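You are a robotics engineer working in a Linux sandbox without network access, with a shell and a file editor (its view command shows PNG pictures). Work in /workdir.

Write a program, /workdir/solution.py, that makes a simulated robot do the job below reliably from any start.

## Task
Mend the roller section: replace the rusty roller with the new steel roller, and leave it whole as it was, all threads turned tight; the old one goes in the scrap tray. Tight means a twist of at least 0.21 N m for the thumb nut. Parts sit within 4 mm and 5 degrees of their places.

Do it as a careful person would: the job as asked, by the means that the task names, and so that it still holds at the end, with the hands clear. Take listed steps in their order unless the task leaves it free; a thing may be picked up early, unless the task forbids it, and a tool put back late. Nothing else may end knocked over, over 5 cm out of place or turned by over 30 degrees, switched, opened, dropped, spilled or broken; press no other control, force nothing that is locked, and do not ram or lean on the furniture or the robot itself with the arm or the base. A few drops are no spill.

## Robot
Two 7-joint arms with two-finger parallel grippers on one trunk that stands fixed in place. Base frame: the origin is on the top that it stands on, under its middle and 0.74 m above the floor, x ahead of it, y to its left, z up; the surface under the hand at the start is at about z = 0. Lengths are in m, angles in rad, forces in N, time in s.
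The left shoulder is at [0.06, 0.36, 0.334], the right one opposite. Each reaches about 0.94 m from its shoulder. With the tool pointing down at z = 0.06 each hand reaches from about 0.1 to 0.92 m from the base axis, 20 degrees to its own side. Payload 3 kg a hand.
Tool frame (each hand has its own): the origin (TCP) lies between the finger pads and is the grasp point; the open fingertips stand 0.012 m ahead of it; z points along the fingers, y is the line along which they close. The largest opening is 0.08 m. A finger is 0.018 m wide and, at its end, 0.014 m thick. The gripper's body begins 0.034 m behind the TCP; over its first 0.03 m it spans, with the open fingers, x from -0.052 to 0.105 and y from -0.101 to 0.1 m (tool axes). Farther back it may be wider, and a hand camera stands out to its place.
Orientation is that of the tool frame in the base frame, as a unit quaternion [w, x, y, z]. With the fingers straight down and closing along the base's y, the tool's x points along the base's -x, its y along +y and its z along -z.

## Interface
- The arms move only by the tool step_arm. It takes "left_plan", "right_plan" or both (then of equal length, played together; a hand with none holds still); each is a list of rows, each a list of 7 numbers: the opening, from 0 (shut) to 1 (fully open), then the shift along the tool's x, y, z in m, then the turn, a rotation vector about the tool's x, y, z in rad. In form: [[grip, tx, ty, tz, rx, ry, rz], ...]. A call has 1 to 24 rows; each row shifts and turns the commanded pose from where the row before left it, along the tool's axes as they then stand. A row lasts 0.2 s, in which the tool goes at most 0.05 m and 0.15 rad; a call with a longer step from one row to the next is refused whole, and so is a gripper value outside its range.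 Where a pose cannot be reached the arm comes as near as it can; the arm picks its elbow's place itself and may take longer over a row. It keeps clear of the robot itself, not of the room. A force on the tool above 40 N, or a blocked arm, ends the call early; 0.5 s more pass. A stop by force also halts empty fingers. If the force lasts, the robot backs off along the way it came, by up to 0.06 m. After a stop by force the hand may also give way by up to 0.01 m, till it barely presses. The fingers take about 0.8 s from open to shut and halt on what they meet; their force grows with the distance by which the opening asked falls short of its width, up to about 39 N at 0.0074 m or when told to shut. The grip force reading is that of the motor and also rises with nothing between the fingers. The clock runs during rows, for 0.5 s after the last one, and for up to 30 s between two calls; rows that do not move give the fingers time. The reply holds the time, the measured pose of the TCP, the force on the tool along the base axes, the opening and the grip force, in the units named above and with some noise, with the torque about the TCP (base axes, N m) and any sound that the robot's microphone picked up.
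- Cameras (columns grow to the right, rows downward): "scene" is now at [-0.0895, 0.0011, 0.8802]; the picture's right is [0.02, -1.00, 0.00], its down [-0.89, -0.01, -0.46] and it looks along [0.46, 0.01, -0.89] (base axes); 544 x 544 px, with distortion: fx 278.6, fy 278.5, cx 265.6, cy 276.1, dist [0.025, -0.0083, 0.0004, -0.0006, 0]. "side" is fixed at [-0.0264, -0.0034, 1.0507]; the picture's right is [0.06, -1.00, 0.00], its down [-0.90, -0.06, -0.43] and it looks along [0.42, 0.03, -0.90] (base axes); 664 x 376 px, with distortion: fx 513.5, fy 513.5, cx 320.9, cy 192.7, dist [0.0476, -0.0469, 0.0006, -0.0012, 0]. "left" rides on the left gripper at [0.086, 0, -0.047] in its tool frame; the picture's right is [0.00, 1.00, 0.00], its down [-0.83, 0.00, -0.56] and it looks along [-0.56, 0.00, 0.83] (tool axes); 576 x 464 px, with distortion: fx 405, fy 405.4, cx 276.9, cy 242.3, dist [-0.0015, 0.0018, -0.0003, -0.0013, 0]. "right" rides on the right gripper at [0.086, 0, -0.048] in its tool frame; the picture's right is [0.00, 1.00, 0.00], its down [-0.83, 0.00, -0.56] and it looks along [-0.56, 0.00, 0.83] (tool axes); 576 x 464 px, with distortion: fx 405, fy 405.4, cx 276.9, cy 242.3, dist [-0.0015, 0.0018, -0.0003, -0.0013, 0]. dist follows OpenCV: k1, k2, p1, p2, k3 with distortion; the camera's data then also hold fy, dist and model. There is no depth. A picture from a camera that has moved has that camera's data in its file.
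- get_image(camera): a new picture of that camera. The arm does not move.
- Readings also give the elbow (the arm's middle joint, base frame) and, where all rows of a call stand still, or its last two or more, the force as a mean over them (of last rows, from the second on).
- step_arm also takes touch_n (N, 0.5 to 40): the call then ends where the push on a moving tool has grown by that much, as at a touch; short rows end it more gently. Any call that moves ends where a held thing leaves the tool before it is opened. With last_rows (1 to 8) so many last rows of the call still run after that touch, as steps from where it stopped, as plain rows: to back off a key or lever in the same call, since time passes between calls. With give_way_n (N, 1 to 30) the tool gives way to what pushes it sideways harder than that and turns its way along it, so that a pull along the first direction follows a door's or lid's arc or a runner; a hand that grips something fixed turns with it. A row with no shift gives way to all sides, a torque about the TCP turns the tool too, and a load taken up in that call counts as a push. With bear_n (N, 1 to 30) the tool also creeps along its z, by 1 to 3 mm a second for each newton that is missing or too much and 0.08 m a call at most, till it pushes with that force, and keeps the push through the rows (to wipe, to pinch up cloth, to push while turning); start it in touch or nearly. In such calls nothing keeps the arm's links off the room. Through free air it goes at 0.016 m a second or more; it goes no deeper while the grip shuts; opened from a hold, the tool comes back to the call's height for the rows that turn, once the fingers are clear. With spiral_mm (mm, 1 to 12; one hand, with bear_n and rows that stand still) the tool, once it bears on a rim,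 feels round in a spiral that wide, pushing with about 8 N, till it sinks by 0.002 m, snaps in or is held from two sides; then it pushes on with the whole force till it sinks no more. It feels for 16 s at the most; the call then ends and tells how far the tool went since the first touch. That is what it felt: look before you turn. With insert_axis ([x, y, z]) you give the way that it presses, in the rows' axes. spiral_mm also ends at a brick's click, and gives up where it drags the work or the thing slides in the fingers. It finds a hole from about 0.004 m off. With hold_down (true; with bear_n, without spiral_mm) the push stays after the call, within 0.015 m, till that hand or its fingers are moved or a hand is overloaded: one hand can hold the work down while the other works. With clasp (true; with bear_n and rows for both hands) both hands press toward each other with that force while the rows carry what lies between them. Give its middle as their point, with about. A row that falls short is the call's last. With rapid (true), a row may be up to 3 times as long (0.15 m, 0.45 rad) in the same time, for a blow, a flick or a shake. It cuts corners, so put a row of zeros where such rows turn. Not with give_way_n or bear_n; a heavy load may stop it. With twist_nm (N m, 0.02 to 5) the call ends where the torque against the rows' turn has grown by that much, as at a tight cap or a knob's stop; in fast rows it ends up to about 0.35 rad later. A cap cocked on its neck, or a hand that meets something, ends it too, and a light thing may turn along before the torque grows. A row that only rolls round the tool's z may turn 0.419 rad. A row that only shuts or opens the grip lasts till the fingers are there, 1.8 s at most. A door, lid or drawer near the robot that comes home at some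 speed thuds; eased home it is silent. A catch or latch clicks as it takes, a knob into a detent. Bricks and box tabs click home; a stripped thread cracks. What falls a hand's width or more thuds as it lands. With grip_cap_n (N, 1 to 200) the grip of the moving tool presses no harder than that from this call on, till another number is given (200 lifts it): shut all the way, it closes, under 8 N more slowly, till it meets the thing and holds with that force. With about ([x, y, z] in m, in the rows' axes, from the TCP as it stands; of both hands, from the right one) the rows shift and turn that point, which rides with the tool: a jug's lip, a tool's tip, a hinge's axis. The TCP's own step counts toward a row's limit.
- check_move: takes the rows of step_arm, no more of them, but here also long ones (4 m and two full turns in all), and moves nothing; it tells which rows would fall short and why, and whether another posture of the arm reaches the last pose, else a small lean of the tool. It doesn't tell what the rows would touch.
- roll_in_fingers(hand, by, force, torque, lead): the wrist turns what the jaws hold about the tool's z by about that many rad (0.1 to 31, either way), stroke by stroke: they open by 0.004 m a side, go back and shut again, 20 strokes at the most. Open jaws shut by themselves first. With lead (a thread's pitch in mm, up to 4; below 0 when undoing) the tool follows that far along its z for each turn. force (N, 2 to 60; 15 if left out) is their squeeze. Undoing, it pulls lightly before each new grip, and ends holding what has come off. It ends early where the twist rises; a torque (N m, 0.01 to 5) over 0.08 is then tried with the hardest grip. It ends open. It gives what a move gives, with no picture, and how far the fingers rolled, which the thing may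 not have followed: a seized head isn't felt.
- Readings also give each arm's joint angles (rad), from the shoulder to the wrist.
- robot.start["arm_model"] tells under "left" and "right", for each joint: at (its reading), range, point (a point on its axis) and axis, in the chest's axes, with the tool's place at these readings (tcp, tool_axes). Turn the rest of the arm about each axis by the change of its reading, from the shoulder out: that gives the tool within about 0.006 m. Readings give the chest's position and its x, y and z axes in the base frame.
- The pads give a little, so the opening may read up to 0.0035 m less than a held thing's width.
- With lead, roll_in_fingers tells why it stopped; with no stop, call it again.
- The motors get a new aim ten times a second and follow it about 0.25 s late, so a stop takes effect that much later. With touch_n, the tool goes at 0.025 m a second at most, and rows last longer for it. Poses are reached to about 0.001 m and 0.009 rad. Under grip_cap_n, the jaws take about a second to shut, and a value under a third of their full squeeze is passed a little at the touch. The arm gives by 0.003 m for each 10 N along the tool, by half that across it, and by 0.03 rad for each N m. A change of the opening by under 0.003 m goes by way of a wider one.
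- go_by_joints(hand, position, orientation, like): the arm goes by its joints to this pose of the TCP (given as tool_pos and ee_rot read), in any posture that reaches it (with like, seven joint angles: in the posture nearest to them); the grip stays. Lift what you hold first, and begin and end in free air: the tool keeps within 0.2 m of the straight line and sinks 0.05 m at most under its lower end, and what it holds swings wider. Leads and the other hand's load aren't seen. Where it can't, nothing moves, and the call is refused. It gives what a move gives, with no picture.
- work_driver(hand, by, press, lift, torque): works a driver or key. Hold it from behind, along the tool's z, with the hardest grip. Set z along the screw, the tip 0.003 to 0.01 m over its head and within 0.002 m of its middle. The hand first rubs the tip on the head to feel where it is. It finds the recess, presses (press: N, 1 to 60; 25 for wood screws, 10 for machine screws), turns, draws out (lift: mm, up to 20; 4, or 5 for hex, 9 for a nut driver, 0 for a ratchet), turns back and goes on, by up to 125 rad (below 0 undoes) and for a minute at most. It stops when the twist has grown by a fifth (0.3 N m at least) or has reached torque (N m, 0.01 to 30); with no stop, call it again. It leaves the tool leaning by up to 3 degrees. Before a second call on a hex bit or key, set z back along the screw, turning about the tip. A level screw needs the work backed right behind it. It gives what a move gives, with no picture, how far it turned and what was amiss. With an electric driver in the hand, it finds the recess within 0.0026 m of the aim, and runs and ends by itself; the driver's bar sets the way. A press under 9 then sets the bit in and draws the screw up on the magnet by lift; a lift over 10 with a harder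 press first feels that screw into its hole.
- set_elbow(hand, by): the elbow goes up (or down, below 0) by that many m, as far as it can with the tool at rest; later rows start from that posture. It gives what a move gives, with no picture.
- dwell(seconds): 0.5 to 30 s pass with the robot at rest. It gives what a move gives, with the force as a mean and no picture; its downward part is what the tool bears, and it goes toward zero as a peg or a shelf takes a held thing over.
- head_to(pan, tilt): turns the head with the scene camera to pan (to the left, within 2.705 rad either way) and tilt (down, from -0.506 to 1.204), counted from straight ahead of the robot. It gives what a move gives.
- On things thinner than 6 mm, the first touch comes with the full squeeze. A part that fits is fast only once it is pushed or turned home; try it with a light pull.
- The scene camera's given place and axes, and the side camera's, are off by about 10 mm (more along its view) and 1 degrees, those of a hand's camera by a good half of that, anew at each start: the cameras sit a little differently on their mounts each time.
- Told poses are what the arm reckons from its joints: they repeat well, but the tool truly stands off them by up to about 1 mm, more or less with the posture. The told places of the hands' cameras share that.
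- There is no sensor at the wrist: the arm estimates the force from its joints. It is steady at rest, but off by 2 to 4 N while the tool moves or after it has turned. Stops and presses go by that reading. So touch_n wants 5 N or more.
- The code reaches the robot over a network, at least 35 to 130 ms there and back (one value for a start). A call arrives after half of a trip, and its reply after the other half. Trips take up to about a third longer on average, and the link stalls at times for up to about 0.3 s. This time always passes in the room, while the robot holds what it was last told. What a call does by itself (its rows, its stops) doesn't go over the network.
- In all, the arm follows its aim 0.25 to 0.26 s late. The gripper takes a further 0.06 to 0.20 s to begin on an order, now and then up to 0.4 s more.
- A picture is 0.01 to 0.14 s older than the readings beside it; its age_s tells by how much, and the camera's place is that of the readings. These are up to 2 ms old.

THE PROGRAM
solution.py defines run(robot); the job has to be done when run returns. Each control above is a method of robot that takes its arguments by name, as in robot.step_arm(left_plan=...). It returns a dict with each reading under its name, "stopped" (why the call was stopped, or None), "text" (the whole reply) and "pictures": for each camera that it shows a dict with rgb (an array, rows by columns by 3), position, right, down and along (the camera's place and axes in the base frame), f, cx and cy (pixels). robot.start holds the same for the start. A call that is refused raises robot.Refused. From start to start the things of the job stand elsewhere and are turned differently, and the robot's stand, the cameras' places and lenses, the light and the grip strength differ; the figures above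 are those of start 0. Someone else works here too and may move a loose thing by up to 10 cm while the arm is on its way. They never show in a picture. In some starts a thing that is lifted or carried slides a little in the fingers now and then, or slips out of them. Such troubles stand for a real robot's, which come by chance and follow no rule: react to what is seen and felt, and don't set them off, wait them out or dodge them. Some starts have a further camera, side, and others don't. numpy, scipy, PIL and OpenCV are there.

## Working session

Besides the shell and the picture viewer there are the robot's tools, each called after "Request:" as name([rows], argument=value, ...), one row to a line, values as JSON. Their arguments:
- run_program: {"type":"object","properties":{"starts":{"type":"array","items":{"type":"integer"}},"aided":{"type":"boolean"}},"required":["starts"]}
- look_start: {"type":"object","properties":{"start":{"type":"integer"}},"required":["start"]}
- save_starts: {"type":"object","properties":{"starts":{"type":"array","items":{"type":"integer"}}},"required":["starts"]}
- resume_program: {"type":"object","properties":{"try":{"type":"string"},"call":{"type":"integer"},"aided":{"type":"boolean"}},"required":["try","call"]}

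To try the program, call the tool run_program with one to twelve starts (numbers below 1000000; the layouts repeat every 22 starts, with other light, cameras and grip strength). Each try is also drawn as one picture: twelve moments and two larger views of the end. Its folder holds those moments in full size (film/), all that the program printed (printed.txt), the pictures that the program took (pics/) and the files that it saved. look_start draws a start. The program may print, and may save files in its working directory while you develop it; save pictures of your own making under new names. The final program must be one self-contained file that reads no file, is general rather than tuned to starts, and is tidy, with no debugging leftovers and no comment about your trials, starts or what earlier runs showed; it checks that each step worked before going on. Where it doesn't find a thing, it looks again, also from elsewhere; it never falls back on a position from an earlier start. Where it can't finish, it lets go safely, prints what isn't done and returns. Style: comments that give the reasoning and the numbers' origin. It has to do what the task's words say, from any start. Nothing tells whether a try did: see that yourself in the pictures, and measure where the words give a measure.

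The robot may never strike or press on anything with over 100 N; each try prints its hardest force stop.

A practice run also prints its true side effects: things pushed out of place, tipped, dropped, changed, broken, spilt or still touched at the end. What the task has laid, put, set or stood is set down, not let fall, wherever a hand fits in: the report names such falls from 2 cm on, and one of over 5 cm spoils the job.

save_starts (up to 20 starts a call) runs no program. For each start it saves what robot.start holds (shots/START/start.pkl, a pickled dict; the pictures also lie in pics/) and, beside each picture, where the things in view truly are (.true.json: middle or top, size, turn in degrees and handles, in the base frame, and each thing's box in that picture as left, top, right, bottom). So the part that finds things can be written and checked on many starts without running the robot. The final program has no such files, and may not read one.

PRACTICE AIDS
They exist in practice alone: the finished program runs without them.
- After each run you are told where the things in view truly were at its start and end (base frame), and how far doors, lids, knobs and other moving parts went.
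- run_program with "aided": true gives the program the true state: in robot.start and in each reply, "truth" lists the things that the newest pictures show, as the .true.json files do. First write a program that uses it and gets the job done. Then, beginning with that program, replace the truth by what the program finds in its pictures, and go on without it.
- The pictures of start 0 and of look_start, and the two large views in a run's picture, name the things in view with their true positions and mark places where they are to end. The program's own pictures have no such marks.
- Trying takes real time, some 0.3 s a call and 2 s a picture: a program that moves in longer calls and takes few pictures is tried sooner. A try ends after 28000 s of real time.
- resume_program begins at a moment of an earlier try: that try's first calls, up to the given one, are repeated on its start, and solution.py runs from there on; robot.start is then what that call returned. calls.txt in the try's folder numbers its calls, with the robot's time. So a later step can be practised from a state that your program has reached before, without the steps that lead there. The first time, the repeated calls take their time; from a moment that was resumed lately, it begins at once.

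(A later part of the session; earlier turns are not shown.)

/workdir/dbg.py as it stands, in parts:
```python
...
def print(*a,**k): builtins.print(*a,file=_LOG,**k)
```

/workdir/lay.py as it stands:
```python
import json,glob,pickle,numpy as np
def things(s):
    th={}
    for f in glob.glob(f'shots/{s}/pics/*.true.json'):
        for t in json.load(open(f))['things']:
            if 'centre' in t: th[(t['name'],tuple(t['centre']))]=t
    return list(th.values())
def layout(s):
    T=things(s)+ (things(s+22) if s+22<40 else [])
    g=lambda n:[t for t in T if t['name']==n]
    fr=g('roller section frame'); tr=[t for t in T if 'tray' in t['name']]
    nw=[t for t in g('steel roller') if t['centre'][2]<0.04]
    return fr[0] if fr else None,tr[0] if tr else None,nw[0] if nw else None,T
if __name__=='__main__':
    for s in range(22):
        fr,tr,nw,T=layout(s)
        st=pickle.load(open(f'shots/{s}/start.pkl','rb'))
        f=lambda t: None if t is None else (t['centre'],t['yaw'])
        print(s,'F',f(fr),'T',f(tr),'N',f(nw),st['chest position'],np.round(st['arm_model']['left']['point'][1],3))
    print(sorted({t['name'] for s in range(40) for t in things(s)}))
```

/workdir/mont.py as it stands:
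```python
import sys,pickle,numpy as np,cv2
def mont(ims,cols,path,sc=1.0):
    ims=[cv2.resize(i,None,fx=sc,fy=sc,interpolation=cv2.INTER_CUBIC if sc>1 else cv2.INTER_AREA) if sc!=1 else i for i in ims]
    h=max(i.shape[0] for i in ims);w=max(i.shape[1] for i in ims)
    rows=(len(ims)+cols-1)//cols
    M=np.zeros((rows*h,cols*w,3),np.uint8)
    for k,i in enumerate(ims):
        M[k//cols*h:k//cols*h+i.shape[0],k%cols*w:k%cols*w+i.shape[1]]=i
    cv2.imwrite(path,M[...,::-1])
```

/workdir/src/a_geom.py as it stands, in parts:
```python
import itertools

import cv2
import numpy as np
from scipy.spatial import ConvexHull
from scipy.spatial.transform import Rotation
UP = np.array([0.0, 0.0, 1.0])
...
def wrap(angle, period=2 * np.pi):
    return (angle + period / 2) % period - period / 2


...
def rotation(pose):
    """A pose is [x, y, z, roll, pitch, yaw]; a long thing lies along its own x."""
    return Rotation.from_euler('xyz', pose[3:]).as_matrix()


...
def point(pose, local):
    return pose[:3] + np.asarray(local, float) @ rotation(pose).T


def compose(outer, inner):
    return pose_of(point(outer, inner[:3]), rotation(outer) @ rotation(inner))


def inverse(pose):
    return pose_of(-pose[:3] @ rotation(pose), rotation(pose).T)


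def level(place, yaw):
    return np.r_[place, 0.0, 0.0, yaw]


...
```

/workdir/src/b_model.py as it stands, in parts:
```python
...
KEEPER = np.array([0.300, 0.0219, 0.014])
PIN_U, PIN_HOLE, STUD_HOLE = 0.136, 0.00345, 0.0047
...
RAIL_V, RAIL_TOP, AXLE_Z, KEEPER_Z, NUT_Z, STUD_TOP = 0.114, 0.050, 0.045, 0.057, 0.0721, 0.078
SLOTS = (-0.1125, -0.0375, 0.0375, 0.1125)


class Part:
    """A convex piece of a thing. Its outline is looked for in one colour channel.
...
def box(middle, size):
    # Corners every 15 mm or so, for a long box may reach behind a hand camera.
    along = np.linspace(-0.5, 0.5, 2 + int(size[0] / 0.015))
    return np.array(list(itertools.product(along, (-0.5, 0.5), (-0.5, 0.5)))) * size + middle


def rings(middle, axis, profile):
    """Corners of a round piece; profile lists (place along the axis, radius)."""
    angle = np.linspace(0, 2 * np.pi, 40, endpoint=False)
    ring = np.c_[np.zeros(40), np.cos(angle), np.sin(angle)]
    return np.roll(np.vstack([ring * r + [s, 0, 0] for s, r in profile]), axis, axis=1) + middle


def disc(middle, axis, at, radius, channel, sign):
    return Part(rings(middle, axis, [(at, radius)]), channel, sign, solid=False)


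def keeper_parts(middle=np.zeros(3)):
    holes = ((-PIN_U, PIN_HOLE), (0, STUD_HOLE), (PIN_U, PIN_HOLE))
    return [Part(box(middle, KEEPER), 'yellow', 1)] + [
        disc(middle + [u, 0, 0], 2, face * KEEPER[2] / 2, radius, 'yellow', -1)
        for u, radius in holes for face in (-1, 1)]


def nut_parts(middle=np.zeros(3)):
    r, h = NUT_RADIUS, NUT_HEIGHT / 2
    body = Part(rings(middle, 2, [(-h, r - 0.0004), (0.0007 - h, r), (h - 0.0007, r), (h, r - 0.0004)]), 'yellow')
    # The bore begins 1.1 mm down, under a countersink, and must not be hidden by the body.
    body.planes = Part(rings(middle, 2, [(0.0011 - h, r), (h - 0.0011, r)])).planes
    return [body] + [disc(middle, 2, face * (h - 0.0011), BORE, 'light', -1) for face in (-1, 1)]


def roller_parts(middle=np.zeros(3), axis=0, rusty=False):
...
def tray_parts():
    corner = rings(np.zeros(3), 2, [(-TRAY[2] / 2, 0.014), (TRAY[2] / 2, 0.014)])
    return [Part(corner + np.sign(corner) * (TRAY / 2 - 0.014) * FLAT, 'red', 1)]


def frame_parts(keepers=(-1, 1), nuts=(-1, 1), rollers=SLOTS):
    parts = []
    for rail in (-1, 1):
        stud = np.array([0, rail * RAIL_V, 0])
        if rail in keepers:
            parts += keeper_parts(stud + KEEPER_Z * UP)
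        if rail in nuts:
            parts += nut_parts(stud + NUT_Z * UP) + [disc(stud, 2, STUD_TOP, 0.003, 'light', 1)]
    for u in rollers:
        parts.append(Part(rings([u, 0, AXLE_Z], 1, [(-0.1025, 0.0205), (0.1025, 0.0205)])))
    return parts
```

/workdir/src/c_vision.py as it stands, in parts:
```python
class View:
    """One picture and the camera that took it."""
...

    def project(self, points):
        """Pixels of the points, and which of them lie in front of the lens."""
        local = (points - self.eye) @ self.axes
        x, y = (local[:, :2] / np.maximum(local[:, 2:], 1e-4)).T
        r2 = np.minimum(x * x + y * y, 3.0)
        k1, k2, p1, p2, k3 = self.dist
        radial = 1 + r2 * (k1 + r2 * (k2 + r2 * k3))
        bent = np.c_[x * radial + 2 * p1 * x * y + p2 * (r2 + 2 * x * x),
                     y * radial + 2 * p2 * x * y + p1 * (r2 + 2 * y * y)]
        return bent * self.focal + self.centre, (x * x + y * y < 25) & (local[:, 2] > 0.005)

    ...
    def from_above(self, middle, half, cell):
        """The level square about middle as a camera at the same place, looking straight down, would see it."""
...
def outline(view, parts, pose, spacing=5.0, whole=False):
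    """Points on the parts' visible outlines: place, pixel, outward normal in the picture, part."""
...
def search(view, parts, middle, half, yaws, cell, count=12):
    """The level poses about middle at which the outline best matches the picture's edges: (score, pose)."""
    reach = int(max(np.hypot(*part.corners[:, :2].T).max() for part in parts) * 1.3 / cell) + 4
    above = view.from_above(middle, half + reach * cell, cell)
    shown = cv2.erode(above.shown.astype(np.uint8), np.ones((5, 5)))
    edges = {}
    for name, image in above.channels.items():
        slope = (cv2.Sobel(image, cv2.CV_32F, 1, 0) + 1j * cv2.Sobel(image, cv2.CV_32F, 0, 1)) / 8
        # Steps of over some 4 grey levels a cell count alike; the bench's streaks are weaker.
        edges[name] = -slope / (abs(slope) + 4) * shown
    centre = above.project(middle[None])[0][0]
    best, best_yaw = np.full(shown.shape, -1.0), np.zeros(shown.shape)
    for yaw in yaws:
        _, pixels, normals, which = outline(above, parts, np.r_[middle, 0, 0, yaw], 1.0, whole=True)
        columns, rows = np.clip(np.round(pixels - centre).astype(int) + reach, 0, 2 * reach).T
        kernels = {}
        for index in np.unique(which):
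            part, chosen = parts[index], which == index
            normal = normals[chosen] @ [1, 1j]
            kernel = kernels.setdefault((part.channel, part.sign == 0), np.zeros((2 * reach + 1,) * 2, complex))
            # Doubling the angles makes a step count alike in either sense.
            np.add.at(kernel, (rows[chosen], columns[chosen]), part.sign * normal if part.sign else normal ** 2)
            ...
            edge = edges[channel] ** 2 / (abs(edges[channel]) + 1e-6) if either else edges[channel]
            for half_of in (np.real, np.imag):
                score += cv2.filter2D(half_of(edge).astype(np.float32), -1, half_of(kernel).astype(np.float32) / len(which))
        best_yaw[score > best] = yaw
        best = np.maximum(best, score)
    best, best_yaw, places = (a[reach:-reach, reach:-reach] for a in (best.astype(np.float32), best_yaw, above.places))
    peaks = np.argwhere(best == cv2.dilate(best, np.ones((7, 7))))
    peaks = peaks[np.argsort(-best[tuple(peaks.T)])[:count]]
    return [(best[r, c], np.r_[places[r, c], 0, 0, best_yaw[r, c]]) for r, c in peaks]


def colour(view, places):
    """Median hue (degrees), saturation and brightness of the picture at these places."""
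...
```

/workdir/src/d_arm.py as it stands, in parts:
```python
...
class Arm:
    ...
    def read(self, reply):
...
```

View /workdir/v/a.png

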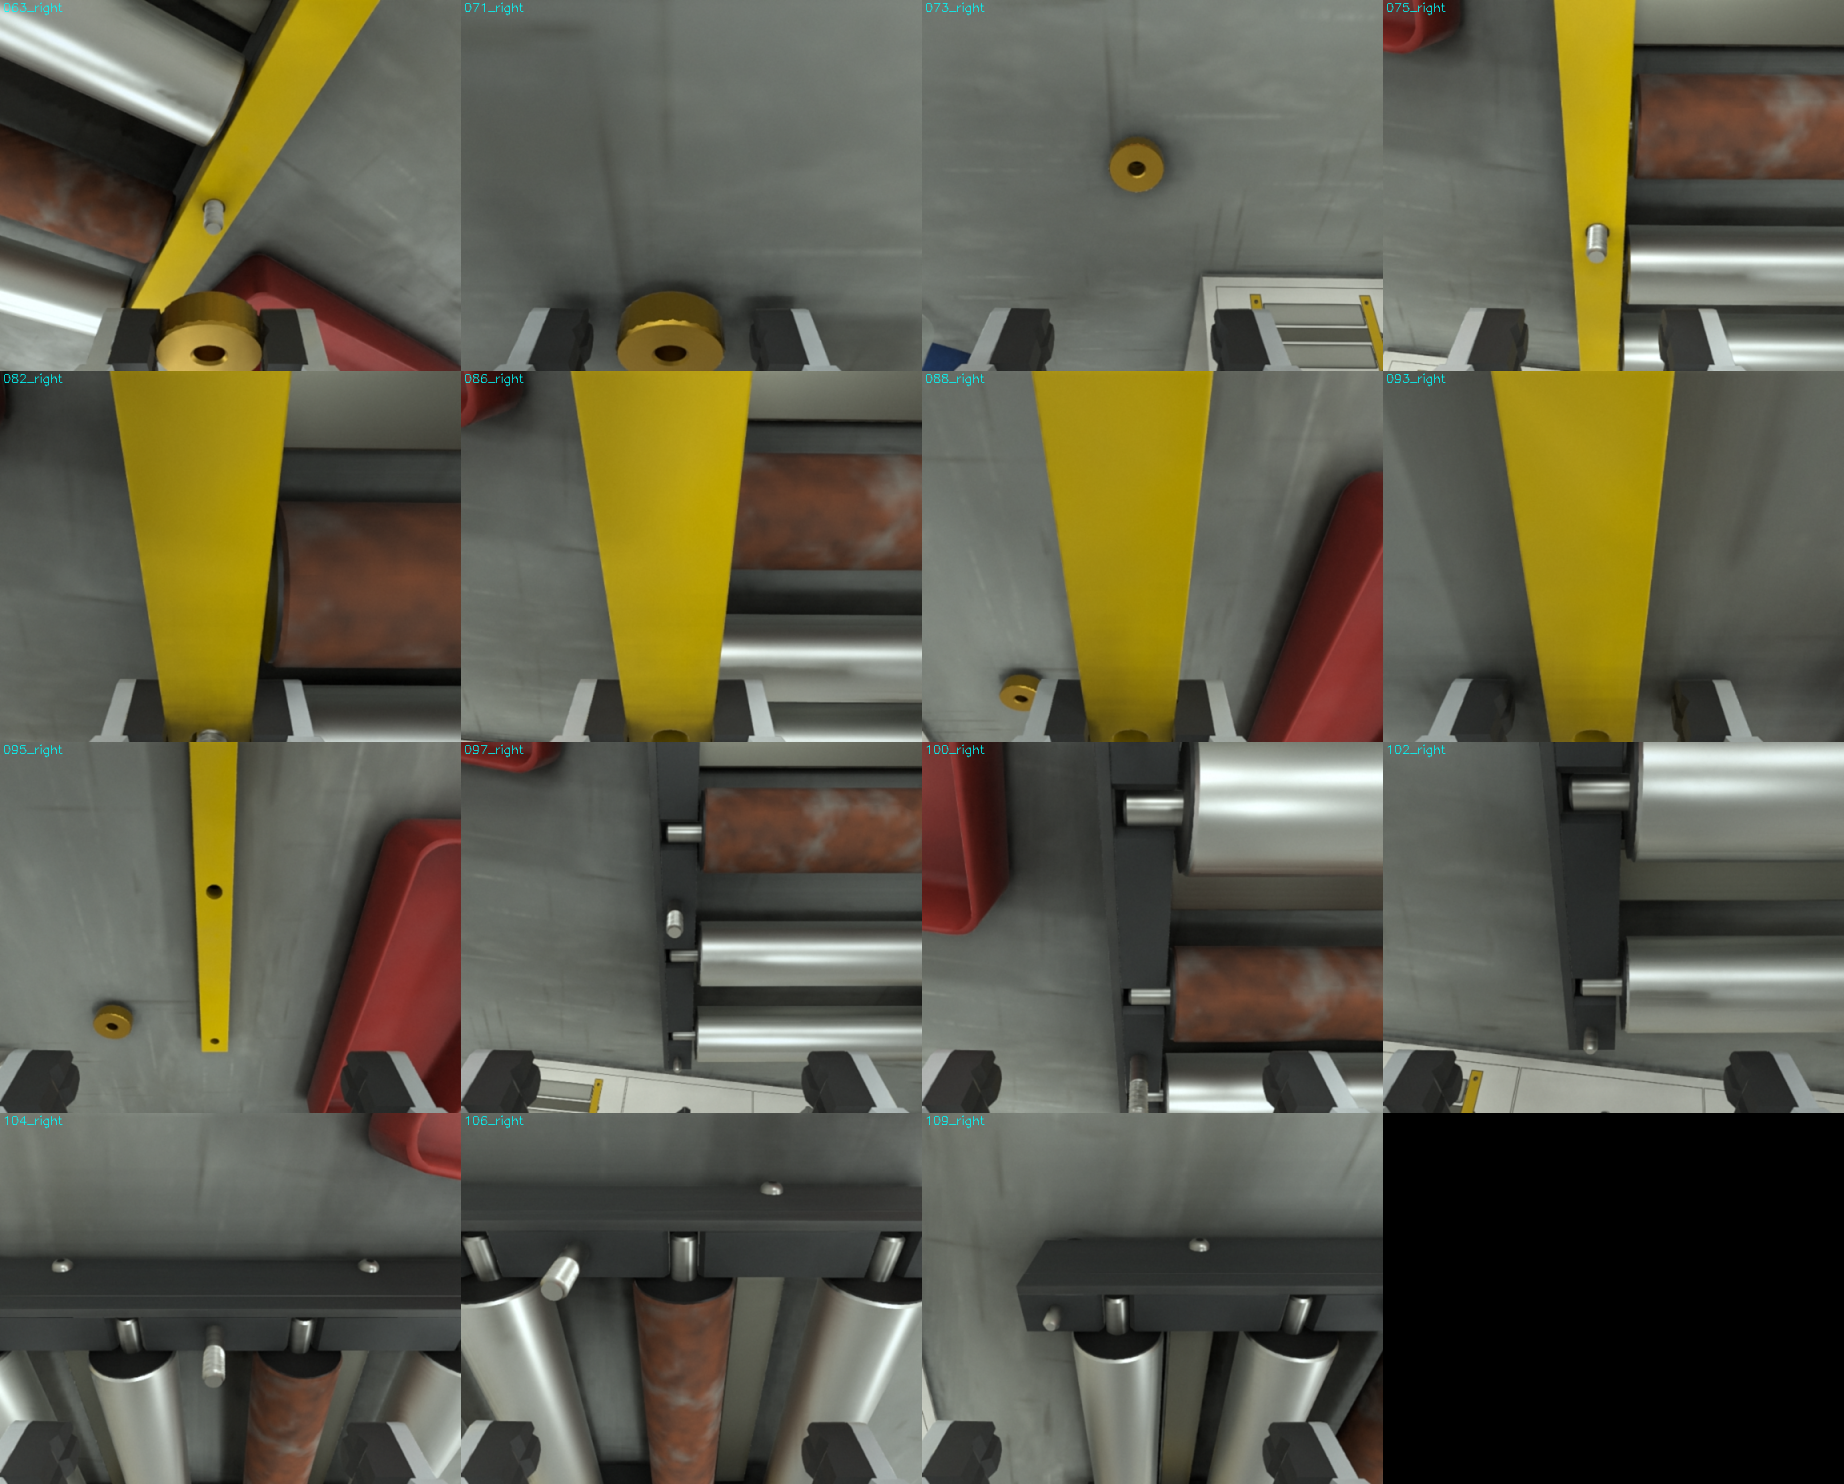

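```bash
cd /workdir; for r in 005 007 009; do echo "=== $r"; sed -n '/^def run/,$p' runs/${r}_start0/solution.py; done; cat shots/0/pics/000_scene.true.json | head -c 1500
```

```text
=== 005
def run(robot):
    T=robot.start['truth']
    L=Arm(robot,'left'); A=Arm(robot,'right')
    fr=[t for t in T if t['name']=='roller section frame'][0]
    c=np.array(fr['centre']); yaw=np.radians(fr['yaw']+90)
    nuts=sorted([np.array(t['centre']) for t in T if t['name']=='thumb nut'],key=lambda p:p[1])
    L.go([0.45,0.40,0.35],down(0))
    def shot(tag):
        A.log(tag)
        r=robot.get_image(camera=A.side)
        print('   ',[(t['name'],t['centre'],t['yaw'],t['tilt']) for t in r['truth'] if t['name'] in('thumb nut','roller section frame')])
    def spin(by,dz,grip,pre=0,post=0,rate=0.4,**kw):
        k=int(np.ceil(abs(by)/rate))
        rows=[[grip,0,0,0,0,0,0]]*pre+[[grip,0,0,-dz/k,0,0,by/k]]*k+[[grip,0,0,0,0,0,0]]*post
        rep=robot.step_arm(**{A.side+'_plan':rows},**kw); A.take(rep); A.grip=grip
        A.p=A.p+[0,0,dz]; A.R=A.R@Rot.from_rotvec([0,0,by]).as_matrix()
        if rep['stopped']: print(rep['stopped']); A.sync()
    n=nuts[0]
    A.go(n+[0,0,0.1],down(yaw),grip=0.55)
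    print(A.rep['text'])
    A.go([n[0],n[1],0.079],hold=2); A.log('at nut')
    spin(1.2,0,0.55); A.log('wound')
    for k in range(16):
        A.go(grip=0.3,hold=2); A.log('shut')
        spin(-2.4,2.4/6.283*0.00125,0.3,post=2); A.log(' half')
        spin(-2.4,2.4/6.283*0.00125,0.3,post=2); A.log(' turned')
        if k>=7:
            z=A.mp[2]
            A.go(A.p+[0,0,0.003],hold=3); shot('  pull')
            if A.mp[2]-z>0.002 and A.force[2]>-3: print('free?',k); break
            A.go(A.p-[0,0,0.003])
        A.go(grip=0.5)
        spin(4.8,0,0.5)
    A.go(A.p+[0,0,0.02],step=0.005); shot('lifted')
    A.go(A.p+[0,0,0.02],step=0.005); shot('lifted')
=== 007
def run(robot):
    A=Arm(robot,'right'); A.grip=0.5
    yaw=np.radians(10); n=np.array([0.374,-0.0983,0])
    A.go([0.42,-0.42,0.14],down(np.pi/2))
    A.go([0.42,-0.4195,0.04])
    def lg(t): print(t,np.round((A.mp-A.p)*1000,1),np.round(Rot.from_matrix(A.R.T@A.mR).as_rotvec(),3),A.force)
    for k in range(3): A.go(hold=2); lg('hold')
    for d in (0.0002,0.0002,0.0002,0.0002,-0.0002,-0.0002,-0.0002,-0.0002,0.001,0.001,-0.001,-0.001,0.005,-0.005,0.005,-0.005):
        A.go(A.p+[d,0,0]); lg('x %g'%d)
    for d in (-0.005,-0.005,0.005,0.005):
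        A.go(A.p+[0,0,d]); lg('z %g'%d)
    A.go([0.42,-0.4195,0.014],hold=1); lg('down')
    A.go(grip=0,hold=1); lg('shut')
    A.go(A.p+[0,0,0.09]); A.go(n+[0,0,0.104],down(yaw)); lg('over')
    A.go(n+[0,0,0.097],hold=2); shot(A,'over')
    rep=A.go(n+[0,0,0.060],step=0.003,touch_n=8); A.log('touch'); txt(rep); shot(A,'in')
    A.go(grip=0.5); A.go(A.p+[0,0,0.05]); shot(A,'left')
    A.go([0.5,-0.3,0.11],down(0),grip=0.6); A.go([0.5,-0.3,0.0155],hold=1); A.go(grip=0.3,hold=1); A.log('nut')
    A.go([0.5,-0.3,0.11]); A.go(n+[0,0,0.10],down(yaw+1.8)); shot(A,'nut over')
    rep=A.go(n+[0,0,0.075],step=0.002,touch_n=6); A.log('touch'); txt(rep); shot(A,'in')
=== 009
def run(robot):
    A=Arm(robot,'right'); A.grip=0.5
    def tz(): return A.rep['right_torque'][2]
    def tr(): 
        r=robot.get_image(camera='right'); return [(t['centre'],t['yaw'],t['tilt']) for t in r['truth'] if t['name']=='thumb nut' and t['centre'][1]<0]
    p0=A.mp.copy();R0=A.mR.copy()
    def test(tw,rate,grip,by=0.7):
        A.go(p0,R0,grip=0.5)
        spin(A,-0.3,0,0.5,rate=0.3); spin(A,0.3,0,0.5,rate=rate)
        A.go(grip=grip,hold=2)
        Ra=A.mR
        rep=spin(A,by,0,grip,rate=rate,twist_nm=tw)
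        print('tw',tw,'rate',rate,'grip',grip,'stop',bool(rep['stopped']),'turned',round(Rot.from_matrix(Ra.T@A.mR).as_rotvec()[2],3),'Tz',tz(),'gap',A.gap)
        A.go(grip=0.5)
    for tw in (0.2,0.3,0.4,0.5,0.7):
        test(tw,0.04,0); print(tr())
    for tw in (0.1,0.15,0.2):
        test(tw,0.04,0.55)
    A.go(p0,R0,grip=0.5)
    for tq in (0.3,0.45):
        rep=robot.roll_in_fingers(hand='right',by=3,force=30,torque=tq,lead=1.25); A.take(rep); txt(rep); A.sync(); A.log('r'); print(tr())
{"time_s": 0.0, "things": [{"name": "roller section frame", "centre": [0.354, 0.014, 0.039], "size": [0.25, 0.3, 0.078], "yaw": -80.0, "tilt": 0, "foot_top_z": [0.0, 0.078], "box": [223, 232, 309, 325]}, {"name": "steel roller", "centre": [0.244, -0.006, 0.045], "size": [0.236, 0.04, 0.04], "yaw": -80.0, "tilt": 0, "foot_top_z": [0.025, 0.065], "box": [235, 292, 300, 314]}, {"name": "steel roller", "centre": [0.273, 0.345, 0.028], "size": [0.236, 0.04, 0.04], "yaw": -71.0, "tilt": 0, "foot_top_z": [0.008, 0.048], "box": [123, 281, 197, 310]}, {"name": "steel roller", "centre": [0.391, 0.021, 0.045], "size": [0.236, 0.04, 0.04], "yaw": -80.0, "tilt": 0, "foot_top_z": [0.025, 0.065], "box": [230, 253, 291, 273]}, {"name": "steel roller", "centre": [0.465, 0.034, 0.045], "size": [0.236, 0.04, 0.04], "yaw": -80.0, "tilt": 0, "foot_top_z": [0.025, 0.065], "box": [228, 236, 286, 254]}, {"name": "yellow keeper bar", "centre": [0.334, 0.127, 0.057], "size": [0.022, 0.3, 0.014], "yaw": -80.0, "tilt": 0, "foot_top_z": [0.05, 0.064], "box": [220, 237, 236, 320]}, {"name": "yellow keeper bar", "centre": [0.374, -0.098, 0.057], "size": [0.022, 0.3, 0.014], "yaw": -80.0, "tilt": 0, "foot_top_z": [0.05, 0.064], "box": [283, 228, 309, 308]}, {"name": "thumb nut", "centre": [0.334, 0.127, 0.072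], "size": [0.03, 0.03, 0.015], "yaw": -80.0, "tilt": 0, "foot_top_z": [0.064, 0.079], "box": [222, 269, 232, 278]}, {"name": "thumb nut", "centre": [0.374, -0.098, 0.072], "size": [0.03, 0.03, 0.015], 
```

```bash
cd /workdir; cut -c1-200 runs/009_start0/printed.txt | head -70
```

```text
stopped in row 5 (right hand): the torque grew by the amount asked; the commanded pose is now the measured one
tw 0.2 rate 0.04 grip 0 stop True turned 0.113 Tz -0.14 gap 0.0286
[([0.374, -0.098, 0.072], 156.0, 0)]
stopped in row 6 (right hand): the torque grew by the amount asked; the commanded pose is now the measured one
tw 0.3 rate 0.04 grip 0 stop True turned 0.143 Tz -0.29 gap 0.0286
[([0.374, -0.098, 0.072], 156.0, 0)]
stopped in row 6 (right hand): the torque grew by the amount asked; the commanded pose is now the measured one
tw 0.4 rate 0.04 grip 0 stop True turned 0.145 Tz -0.02 gap 0.0286
[([0.374, -0.098, 0.072], 156.0, 0)]
stopped in row 6 (right hand): the torque grew by the amount asked; the commanded pose is now the measured one
tw 0.5 rate 0.04 grip 0 stop True turned 0.155 Tz 0.01 gap 0.0286
[([0.374, -0.098, 0.072], 155.0, 0)]
tw 0.7 rate 0.04 grip 0 stop False turned 0.687 Tz 0.27 gap 0.0286
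[([0.374, -0.098, 0.072], 155.0, 0)]
tw 0.1 rate 0.04 grip 0.55 stop False turned 0.699 Tz -0.15 gap 0.0436
tw 0.15 rate 0.04 grip 0.55 stop False turned 0.705 Tz -0.06 gap 0.0436
tw 0.2 rate 0.04 grip 0.55 stop False turned 0.701 Tz -0.01 gap 0.0436
t: 362.5
fingers rolled: 0.192
strokes: 2
stopped: the twist at the wrist rose to the torque asked for
r t 362.5 pos [ 0.3739 -0.0981  0.0761] err [0. 0. 0.] [0. 0. 0.] F [-1.7  2.   1.4] T [-0.11, -0.16, -0.05] gap 0.0457 0.0 q [-1.045, -0.661, 1.934, 2.58, 1.176, 0.674, -0.415]
[([0.374, -0.098, 0.072], 154.0, 0)]
t: 381.1
fingers rolled: 3.002
strokes: 3
r t 381.1 pos [ 0.3744 -0.0991  0.076 ] err [0. 0. 0.] [0. 0. 0.] F [-1.6  2.5  1.4] T [-0.23, 0.01, -0.15] gap 0.0443 0.1 q [-1.012, -0.721, 1.908, 2.578, 1.23, 0.717, 0.454]
[([0.374, -0.098, 0.072], 153.0, 0)]
```

```bash
cd /workdir; sed -n '/^def run/,$p' runs/010_start1/solution.py; echo ======; sed -n '/^def run/,$p' runs/008_start0/solution.py; cut -c1-170 runs/008_start0/printed.txt | head -60; df -h /workdir | tail -1; du -sh runs; head -30 runs/013_start1/calls.txt | cut -c1-150
```

```text
def run(robot):
    A={s:Arm(robot,s) for s in ('left','right')}
    DATA=[]
    def shot(cam,tag):
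        r=robot.get_image(camera=cam)
        a=A.get(cam)
        DATA.append(dict(tag=tag,cam=cam,pic=r['pictures'][cam],truth=r['truth'],pos=None if a is None else a.pos,R=None if a is None else a.R,gap=None if a is None else a.gap))
        if a: a.log(tag)
        return r['truth']
    for a in A.values(): a.home(); a.log('home')
    robot.head_to(pan=0,tilt=1.1)
    T=shot('scene','survey')
    fr=[t for t in T if t['name']=='roller section frame'][0]
    c=np.array(fr['centre'])*[1,1,0]; phi=np.radians(fr['yaw']+90)
    def newr(T):
        return [t for t in T if t['name']=='steel roller' and t['centre'][2]<0.04]
    new=newr(T+robot.start['truth'])[0]
    a=A['right' if c[1]>0 else 'left']
    F=lambda u,v,z: c+about_z(phi)@[u,v,z]
    a.go(F(-0.02,0,0.33),phi); shot(a.side,'cal')
    v=-a.sign*0.114
    a.go(F(0,v*0.8,0.19),phi-a.sign*1.57); shot(a.side,'cal')
    a.go(F(0,v,0.13),phi); shot(a.side,'cal')
    a.go(F(0,v*0.8,0.17),phi-a.sign*3.14); shot(a.side,'cal')
    a.go(F(0,v*0.5,0.2),phi+a.sign*0.7); shot(a.side,'cal')
    a.go(F(0,v,0.11),phi); shot(a.side,'cal')
    p=np.array(new['centre']); 
    b=A['right'] if np.hypot(*(p-A['right'].shoulder)[:2])<0.82 else A['left']
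    if b is not a: a.home()
    def plan(new):
        p=np.array(new['centre']); psi=np.radians(new['yaw'])
        if np.cos(psi-b.bearing(p))<0: psi+=np.pi
        return p-0.035*np.array([np.cos(psi),np.sin(psi),0]),psi
    g,psi=plan(new)
    back=-np.array([np.cos(psi),np.sin(psi),0])
    b.go([b.pos[0],b.pos[1],max(0.2,b.pos[2])])
    b.go(g*[1,1,0]+back*0.08+[0,0,0.28],psi); T=shot(b.side,'roller far')
    if newr(T): g,psi=plan(newr(T)[0]); back=-np.array([np.cos(psi),np.sin(psi),0])
    b.go(g+back*0.02+[0,0,0.11],psi); T=shot(b.side,'roller near')
    if newr(T): g,psi=plan(newr(T)[0])
    rows=b.rows([(g+[0,0,0.003],b.wind(g,psi),(0,0)),(g+[0.3,0.3,0.1],b.wind(g,psi),(0,0))],step=1,rate=3)
    r=robot.check_move(**{b.side+'_plan':[[float(x) for x in r] for r in rows]}); print({k:v for k,v in r.items() if k!='truth'})
    b.go(g+[0,0,0.05],psi,grip=0.8)
    b.go(g+[0,0,0.003],psi,step=0.01); b.log('at'); print(g,psi)
    b.jaws(0,2); b.log('shut')
    b.go(b.pos+[0,0,0.08],step=0.02); b.jaws(0,3); T=shot(b.side,'held'); print(newr(T+[]),[t for t in T if t['name']=='steel roller' and t['centre'][2]>0.06])
    b.go(b.pos*[1,1,0]+[0,0,0.115])
    k=F(-0.0375,0,0.115); y=phi+np.pi/2 if b.side=='right' else phi-np.pi/2
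    b.go(k-0.035*np.array([np.cos(y),np.sin(y),0]),y,step=0.03); T=shot(b.side,'held over');print([t for t in T if t['name']=='steel roller' and t['centre'][2]>0.06])
    shot('scene','held over')
    pickle.dump(DATA,open('data.pkl','wb'))
======
def run(robot):
    A=Arm(robot,'right'); A.grip=0.3
    N=('thumb nut',)
    def tz(): return A.rep['right_torque'][2]
    def tr(): 
        r=robot.get_image(camera='right'); return [(t['centre'],t['yaw'],t['tilt']) for t in r['truth'] if t['name']=='thumb nut' and t['centre'][1]<0]
    A.go(A.p+[0,0,-0.001],hold=2); A.log('press')
    tot=0
    rep=spin(A,3.4,-3.4/6.283*0.00125,0.3,twist_nm=0.2); tot+=3.4; A.log('first'); print(tr())
    for k in range(9):
        spin(A,-4.8,0,0.5,pre=1)
        q=A.rep['right_joint angles'][6]
        R0=A.mR
        rep=spin(A,4.8,-4.8/6.283*0.00125,0.3,pre=1,twist_nm=0.2); A.log('stroke'); print(tr())
        if rep['stopped']: break
    A.sync()
    A.go(grip=0.5,hold=2); A.log('open'); print(tr())
    q=A.rep['right_joint angles'][6]
    spin(A,-1.5-q,0,0.5)
    spin(A,0.3,0,0.5,rate=0.05,post=3); A.log('free turn')
    A.go(grip=0,hold=3); A.log('shut')
    for k in range(14):
        spin(A,0.05,0,0,rate=0.025,post=3); print(k,'Tz',tz(),'gap',A.gap,'lag',np.round(Rot.from_matrix(A.R.T@A.mR).as_rotvec()[2],3),A.force,tr() if k%2 else '',A.rep['text'].split('head pan')[1][25:])
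        if abs(tz())>0.6: break
    A.go(grip=0.5,hold=3); A.log('open'); print(tr())
press t 178.2 pos [ 0.3743 -0.0985  0.0872] err [0. 0. 1.] [0. 0. 0.] F [-1.9  0.   3.1] T [-0.1, -0.1, 0.09] gap 0.0286 22.7 q [-1.22, -0.368, 2.066, 2.637, 0.812, 0.454
first t 180.7 pos [ 0.374  -0.0977  0.0859] err [-0.3  0.8  0.4] [-0.     0.     0.003] F [-1.1  8.   2.8] T [-0.57, 0.54, -0.21] gap 0.0286 23.4 q [-0.927, -0.85, 1.813,
[([0.374, -0.098, 0.079], -7.0, 0)]
stroke t 187.5 pos [ 0.3741 -0.0989  0.0846] err [-0.2 -0.4  0. ] [-0.002  0.001  0.   ] F [-3.   5.1  0. ] T [-0.6, 0.25, -0.3] gap 0.0288 21.8 q [-0.934, -0.845, 1.82, 
[([0.374, -0.098, 0.078], 83.0, 0)]
stroke t 194.8 pos [ 0.374  -0.0985  0.0831] err [-0.3  0.  -0.5] [-0.     0.     0.003] F [-2.5  5.4 -0.2] T [-0.58, 0.37, -0.22] gap 0.0286 26.1 q [-0.934, -0.852, 1.82
[([0.374, -0.098, 0.077], 173.0, 0)]
stroke t 201.8 pos [ 0.374  -0.0987  0.0822] err [-0.3 -0.2 -0.5] [-0.     0.003 -0.001] F [-0.9  4.9  0.2] T [-0.47, 0.34, -0.22] gap 0.0288 22.2 q [-0.939, -0.852, 1.82
[([0.374, -0.098, 0.076], -97.0, 0)]
stroke t 209.2 pos [ 0.3741 -0.0989  0.0807] err [-0.2 -0.4 -1. ] [-0.001 -0.001  0.   ] F [-2.9  4.6  0.2] T [-0.37, 0.25, -0.31] gap 0.0288 22.6 q [-0.939, -0.859, 1.83
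[([0.374, -0.098, 0.075], -7.0, 0)]
stroke t 217.3 pos [ 0.374  -0.0988  0.0798] err [-0.3 -0.3 -0.9] [-0.002  0.001 -0.003] F [-4.2  7.8 -0.7] T [-0.65, 0.24, -0.18] gap 0.0288 22.2 q [-0.939, -0.869, 1.83
[([0.374, -0.098, 0.074], 83.0, 0)]
stroke t 224.3 pos [ 0.3741 -0.0984  0.0784] err [-0.2  0.1 -1.4] [ 0.001 -0.001  0.003] F [-3.3  5.1  0.4] T [-0.73, 0.18, -0.36] gap 0.0288 22.3 q [-0.939, -0.88, 1.836
[([0.374, -0.098, 0.073], 173.0, 0)]
stroke t 231.1 pos [ 0.374  -0.0988  0.0775] err [-0.3 -0.3 -1.3] [-0.001 -0.001 -0.001] F [-5.   4.2  0.2] T [-0.54, 0.01, -0.27] gap 0.0288 22.4 q [-0.942, -0.883, 1.84
[([0.374, -0.098, 0.072], -97.0, 0)]
stopped in row 7 (right hand): the torque grew by the amount asked; the commanded pose is now the measured one
stroke t 236.9 pos [ 0.3738 -0.0979  0.0768] err [0. 0. 0.] [0. 0. 0.] F [ 0.2 -0.4 -1.7] T [-0.12, -0.01, 0.09] gap 0.0288 22.2 q [-1.159, -0.497, 2.033, 2.604, 1.019, 0
[([0.374, -0.098, 0.072], 174.0, 0)]
open t 238.3 pos [ 0.3738 -0.0979  0.0768] err [0. 0. 0.] [ 0.002 -0.001  0.01 ] F [-0.6  0.3 -1.2] T [-0.08, 0.09, 0.03] gap 0.0398 0.1 q [-1.159, -0.499, 2.033, 2.604, 
[([0.374, -0.098, 0.072], 173.0, 0)]
free turn t 241.5 pos [ 0.3739 -0.0977  0.077 ] err [0.1 0.2 0.2] [ 0.002 -0.003  0.007] F [-1.6  2.1  0.3] T [-0.21, 0.11, 0.01] gap 0.0398 0.0 q [-1.096, -0.572, 1.981,
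shut t 243.1 pos [ 0.374  -0.0978  0.0769] err [0.2 0.1 0.1] [ 0.002 -0.003  0.007] F [-0.8  1.8 -0.6] T [-0.2, 0.14, 0.03] gap 0.0286 39.0 q [-1.096, -0.572, 1.981, 2.59
0 Tz 0.19 gap 0.0286 lag 0.001 [-1.2  1.6 -0.3]  
1 Tz 0.12 gap 0.0286 lag -0.003 [-3.5  2.3  1. ] [([0.374, -0.098, 0.072], 168.0, 0)] 
2 Tz 0.01 gap 0.0286 lag 0.001 [-0.3  2.8  0.1]  
3 Tz 0.27 gap 0.0286 lag -0.003 [-2.5  1.2 -0.4] [([0.374, -0.098, 0.072], 163.0, 0)] 
4 Tz 0.0 gap 0.0286 lag -0.006 [-1.   1.7 -0.9]  
5 Tz 0.12 gap 0.0286 lag -0.005 [ 0.5  2.  -1.1] [([0.374, -0.098, 0.072], 159.0, 0)] 
6 Tz 0.38 gap 0.0288 lag -0.008 [-1.5  2.4 -1.8]  
7 Tz 0.39 gap 0.029 lag -0.008 [-1.1  2.8 -0.9] [([0.374, -0.098, 0.072], 157.0, 0)] 
8 Tz 0.15 gap 0.0292 lag -0.002 [2.8 3.3 0.2]  
9 Tz 0.25 gap 0.0293 lag -0.001 [-1.1  2.4 -0.2] [([0.374, -0.098, 0.072], 156.0, 0)] 
10 Tz 0.0 gap 0.0293 lag -0.004 [-2.6  1.8 -1.3]  
11 Tz 0.06 gap 0.0293 lag 0.005 [-0.5  0.7 -1.6] [([0.374, -0.098, 0.072], 156.0, 0)] 
12 Tz 0.11 gap 0.0292 lag 0.0 [-1.9  0.7 -0.1]  
13 Tz 0.14 gap 0.029 lag 0.004 [-1.8  1.6 -0.5] [([0.374, -0.098, 0.072], 156.0, 0)] 
open t 267.0 pos [ 0.3735 -0.098   0.0767] err [-0.3 -0.1 -0.1] [-0.002  0.003  0.006] F [-2.1  1.8 -1.3] T [-0.19, 0.15, -0.03] gap 0.04 0.1 q [-1.038, -0.665, 1.927, 2.
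[([0.374, -0.098, 0.072], 156.0, 0)]
/dev/vda        252G  1.8G   80G   3% /
215M	runs
1 1.2 s step_arm
2 4.7 s go_by_joints
3 8.1 s go_by_joints
4 9.2 s dwell
5 10.2 s step_arm
6 12.8 s go_by_joints
7 16.1 s go_by_joints
8 17.2 s dwell
9 18.2 s head_to
10 18.3 s get_image
11 21.8 s go_by_joints
12 24.4 s go_by_joints
13 26.9 s go_by_joints
14 28.0 s dwell
15 30.4 s step_arm
16 30.4 s check_move
17 30.5 s check_move
18 30.6 s check_move
19 30.7 s check_move
20 30.8 s check_move
21 32.1 s step_arm
22 34.0 s step_arm
23 34.8 s step_arm
24 35.6 s step_arm
25 36.4 s step_arm
26 37.1 s step_arm
27 37.9 s step_arm
28 38.7 s step_arm
29 41.9 s step_arm
30 43.1 s step_arm
```

```bash
cd /workdir; cp -r src src_old
python3 - <<'EOF'
import re
s=open('src/b_model.py').read()
i=s.index('def frame_parts')
s=s[:i]+'''def stud_parts(middle):
    shaft = [(RAIL_TOP, 0.004), (STUD_TOP - 0.001, 0.004), (STUD_TOP, 0.003)]
    return [Part(rings(middle, 2, shaft), 'light')]


def bare_frame_parts(slots):
    """The frame with its keepers off, and with rollers in these slots."""
    parts = [part for u in slots for part in roller_parts(np.array([u, 0, AXLE_Z]), 1)]
    for stud in STUDS:
        pin = [(RAIL_TOP, 0.003), (0.061, 0.003), (0.064, 0.0015)]
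        parts += stud_parts(stud) + [Part(rings(stud + [u, 0, 0], 2, pin), 'light', 1) for u in (-PIN_U, PIN_U)]
        parts.append(Part(box(stud + 0.02 * UP, [KEEPER[0], KEEPER[1], 0.04])))
    return parts


def whole_frame_parts():
    """The frame as it is found. Its yellow and brass parts have the sharpest outlines."""
    parts = [Part(rings([u, 0, AXLE_Z], 1, [(-0.1025, 0.0205), (0.1025, 0.0205)])) for u in SLOTS]
    for stud in STUDS:
        parts += keeper_parts(stud + KEEPER_Z * UP) + nut_parts(stud + NUT_Z * UP)
        parts.append(disc(stud, 2, STUD_TOP, 0.003, 'light', 1))
    return parts
'''
s=s.replace("SLOTS = (-0.1125, -0.0375, 0.0375, 0.1125)\n","SLOTS = (-0.1125, -0.0375, 0.0375, 0.1125)\nSTUDS = np.array([[0, -RAIL_V, 0], [0, RAIL_V, 0]])\n")
open('src/b_model.py','w').write(s)

s=open('src/c_vision.py').read()
s=s.replace('''    above = view.from_above(middle, half + reach * cell, cell)
''','''    rise = np.median([part.corners[:, 2].mean() for part in parts if part.channel]) * UP
    above = view.from_above(middle + rise, half + reach * cell, cell)
''')
s=s.replace("centre = above.project(middle[None])[0][0]","centre = above.project((middle + rise)[None])[0][0]")
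s=s.replace("return [(best[r, c], np.r_[places[r, c], 0, 0, best_yaw[r, c]]) for r, c in peaks]","return [(best[r, c], level(places[r, c] - rise, best_yaw[r, c])) for r, c in peaks]")
s=s.replace("outline(above, parts, np.r_[middle, 0, 0, yaw], 1.0, whole=True)","outline(above, parts, level(middle, yaw), 1.0, whole=True)")
s=s.replace('''    def project(self, points):''','''    def within(self, pose):
        """The same view, reckoned in the axes of that pose."""
        view, back = copy.copy(self), inverse(pose)
        view.eye, view.axes = point(back, self.eye), rotation(back) @ self.axes
        view.hidden_by = [(parts, compose(back, theirs)) for parts, theirs in self.hidden_by]
        return view

    def project(self, points):''')
open('src/c_vision.py','w').write(s)
s=open('src/a_geom.py').read()
s=s.replace("import itertools\n","import copy\nimport itertools\n").replace("import ConvexHull","import ConvexHull, cKDTree")
open('src/a_geom.py','w').write(s)
EOF
cat > t6.py <<'EOF'
from vt import *
import glob
from lay import layout
def err(p,t,dy=0): return np.r_[(p[:2]-t['centre'][:2])*1000,np.degrees(wrap(p[5]-np.radians(t['yaw']+dy),np.pi))].round(0)
fp=whole_frame_parts(); rp=roller_parts(); tp=tray_parts()
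def clutter(view):
    above=view.from_above(np.array([0.3,0,0.0]),0.8,0.005)
    light=np.log(cv2.GaussianBlur(above.channels['light'],(0,0),0.7)+10)
    slope=np.hypot(cv2.Sobel(light,cv2.CV_32F,1,0),cv2.Sobel(light,cv2.CV_32F,0,1))/8
    tint=np.dstack([above.channels[k]/(above.channels['light']+10) for k in ('yellow','red')])
    near=(np.hypot(above.places[...,0]-0.3,above.places[...,1])<0.45)
    m=(slope>0.035)|(np.linalg.norm(tint-np.median(tint[near],axis=0),axis=2)>0.1)|(abs(light-np.median(light[near]))>0.35)|~above.shown
    return above.places[m]
for f in sorted(glob.glob('runs/01[01]_*/data.pkl')):
    s=int(f.split('start')[1].split('/')[0]); D=pickle.load(open(f,'rb')); fr,tr,nw,T=layout(s)
    v=View(D[0]['pic'],np.zeros(6)); t0=time.time()
    F=search(v,fp,np.array([0.35,0,0.0]),0.45,np.radians(np.arange(0,180,3)),0.004); t1=time.time()
    print(f,'frame',[('%.2f'%a,err(p,fr,90)) for a,p in F[:3]],'%.1fs'%(t1-t0))
    tree=cKDTree(clutter(v)[:,:2])
    t0=time.time();F=search(v,rp,np.array([0.35,0,0.024]),0.6,np.radians(np.arange(0,180,3)),0.003,60)
    out=[]
    a=np.linspace(0,2*np.pi,24,endpoint=False); ring=np.c_[0.17*np.cos(a),0.08*np.sin(a),0*a]
    for a,p in F:
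        free=(tree.query(point(p,ring)[:,:2])[0]>0.006).mean()
        col=colour(v,point(p,np.linspace(-.08,.08,9)[:,None]*[1,0,0]))
        out.append((round(float(a*free*(col[1]<0.3)),2),'%.2f %.2f'%(a,free),err(p,nw),p[:2].round(2),col[1:].round(2)))
    out.sort(key=lambda o:-o[0])
    print('   roller %.1fs'%(time.time()-t0),*out[:3],sep='\n      ')
EOF
python3 t6.py
```

```text
runs/010_start1/data.pkl frame [('0.61', array([-9., 24.,  1.])), ('0.38', array([115.,  16.,   1.])), ('0.34', array([-153.,   32.,    1.]))] 3.2s
   roller 3.6s
      (0.26, '0.39 0.67', array([-5., 30., -1.]), array([0.2 , 0.32]), array([  0.11, 151.  ], dtype=float32))
      (0.24, '0.41 0.58', array([ -53., -288.,   11.]), array([0.15, 0.  ]), array([  0.09, 119.64], dtype=float32))
      (0.22, '0.40 0.54', array([ -53., -303.,    8.]), array([ 0.15, -0.01]), array([  0.09, 124.75], dtype=float32))
runs/010_start13/data.pkl frame [('0.58', array([20.,  6.,  1.])), ('0.38', array([152.,  14.,   4.])), ('0.35', array([-124.,   -2.,    1.]))] 3.2s
   roller 2.9s
      (0.24, '0.29 0.83', array([-155., -890.,   29.]), array([ 0.06, -0.56]), array([  0.06, 161.02], dtype=float32))
      (0.23, '0.40 0.58', array([ 484., -509.,  -64.]), array([ 0.7 , -0.18]), array([  0.11, 200.03], dtype=float32))
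      (0.23, '0.39 0.58', array([22.,  1., -4.]), array([0.24, 0.33]), array([  0.1 , 126.99], dtype=float32))
runs/010_start19/data.pkl frame [('0.59', array([ -8., -16.,   1.])), ('0.57', array([ 12., -16.,   1.])), ('0.36', array([128.,  -4.,   1.]))] 2.7s
   roller 2.9s
      (0.26, '0.48 0.54', array([-123., -313.,   53.]), array([0.33, 0.05]), array([ 0.12, 94.84], dtype=float32))
      (0.26, '0.31 0.83', array([-9., -1.,  2.]), array([0.45, 0.36]), array([ 0.12, 95.5 ], dtype=float32))
      (0.25, '0.55 0.46', array([-141., -295.,   53.]), array([0.31, 0.07]), array([ 0.12, 49.14], dtype=float32))
runs/010_start21/data.pkl frame [('0.60', array([-4., -9.,  1.])), ('0.39', array([112., -17.,  -5.])), ('0.35', array([-148.,   -5.,   -2.]))] 2.9s
   roller 3.0s
      (0.28, '0.35 0.79', array([  1., -31.,  -3.]), array([0.14, 0.13]), array([  0.07, 117.22], dtype=float32))
      (0.25, '0.38 0.67', array([  1., -13.,  -3.]), array([0.14, 0.15]), array([  0.06, 118.63], dtype=float32))
      (0.24, '0.41 0.58', array([ 130., -205.,    0.]), array([ 0.27, -0.04]), array([ 0.03, 97.11], dtype=float32))
runs/010_start4/data.pkl frame [('0.62', array([ 2., 10.,  0.])), ('0.35', array([  38., -214.,    0.])), ('0.33', array([-134.,  -14.,    0.]))] 3.7s
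   roller 4.1s
      (0.21, '0.34 0.62', array([ -98., -311.,  -25.]), array([0.16, 0.12]), array([ 0.06, 98.13], dtype=float32))
      (0.19, '0.51 0.38', array([ 112., -278.,  -25.]), array([0.37, 0.15]), array([ 0.06, 48.96], dtype=float32))
      (0.19, '0.32 0.58', array([  313., -1028.,    14.]), array([ 0.57, -0.6 ]), array([ 0.1 , 15.34], dtype=float32))
runs/010_start5/data.pkl frame [('0.58', array([ 25., -17.,   0.])), ('0.36', array([149., -41.,   3.])), ('0.36', array([-115.,    7.,    3.]))] 3.2s
   roller 2.7s
      (0.22, '0.38 0.58', array([ 378., -624.,   54.]), array([ 0.7 , -0.27]), array([  0.04, 156.48], dtype=float32))
      (0.22, '0.35 0.62', array([ -48., -291.,  -30.]), array([0.27, 0.06]), array([ 0.03, 77.42], dtype=float32))
      (0.22, '0.29 0.75', array([-303., -672.,   78.]), array([ 0.02, -0.32]), array([  0.02, 148.98], dtype=float32))
runs/011_start1/data.pkl frame [('0.61', array([-9., 24.,  1.])), ('0.39', array([119.,  16.,   1.])), ('0.34', array([-153.,   32.,    1.]))] 2.6s
   roller 2.5s
      (0.23, '0.39 0.58', array([ -53., -288.,   11.]), array([0.15, 0.  ]), array([  0.09, 108.93], dtype=float32))
      (0.22, '0.34 0.67', array([-5., 21., -1.]), array([0.2 , 0.31]), array([  0.1 , 147.69], dtype=float32))
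      (0.21, '0.40 0.54', array([ -53., -303.,   11.]), array([ 0.15, -0.01]), array([  0.09, 119.01], dtype=float32))
runs/011_start11/data.pkl frame [('0.59', array([ 5., -5.,  1.])), ('0.34', array([-143.,   11.,    1.])), ('0.33', array([ 33., 219.,  -2.]))] 3.0s
   roller 3.1s
      (0.3, '0.38 0.79', array([-15.,   1.,  -1.]), array([0.16, 0.14]), array([  0.1 , 113.65], dtype=float32))
      (0.29, '0.41 0.71', array([-18., -29.,  -1.]), array([0.16, 0.11]), array([  0.12, 112.34], dtype=float32))
      (0.28, '0.34 0.83', array([ 6., -2.,  5.]), array([0.18, 0.14]), array([  0.04, 163.73], dtype=float32))
runs/011_start13/data.pkl frame [('0.58', array([20.,  6.,  1.])), ('0.38', array([152.,  14.,   4.])), ('0.35', array([-124.,   -2.,    1.]))] 3.0s
   roller 4.2s
      (0.35, '0.36 0.96', array([31., 10.,  2.]), array([0.25, 0.34]), array([  0.12, 127.89], dtype=float32))
      (0.22, '0.40 0.54', array([ 487., -509.,  -61.]), array([ 0.71, -0.18]), array([  0.1 , 201.14], dtype=float32))
      (0.21, '0.45 0.46', array([  91., -245.,   35.]), array([0.31, 0.08]), array([ 0.16, 69.62], dtype=float32))
runs/011_start4/data.pkl frame [('0.62', array([ 2., 10.,  0.])), ('0.36', array([130.,  26.,   0.])), ('0.35', array([  38., -218.,    0.]))] 3.4s
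   roller 3.3s
      (0.21, '0.33 0.62', array([ -98., -311.,  -25.]), array([0.16, 0.12]), array([ 0.06, 96.63], dtype=float32))
      (0.2, '0.39 0.50', array([ -59., -290.,  -31.]), array([0.2 , 0.14]), array([ 0.12, 72.55], dtype=float32))
      (0.19, '0.35 0.54', array([ -77., -308.,  -10.]), array([0.18, 0.12]), array([  0.06, 121.18], dtype=float32))
```

```bash
cd /workdir; ls src; cat > t7.py <<'EOF'
from vt import *
import glob
ims=[]
for f in ['runs/011_start1','runs/011_start13','runs/011_start11','runs/011_start4','runs/010_start19','runs/010_start5']:
    D=pickle.load(open(f+'/data.pkl','rb'))
    v=View(D[0]['pic'],np.zeros(6)); a=v.from_above(np.array([0.3,0,0.02]),0.7,0.0025)
    ims+=[np.rot90(a.rgb.astype(np.uint8))[90:420].copy()]
mont(ims,3,'v/a.png',1.0)
EOF
python3 t7.py
```

```text
a_geom.py
b_model.py
c_vision.py
d_arm.py
```

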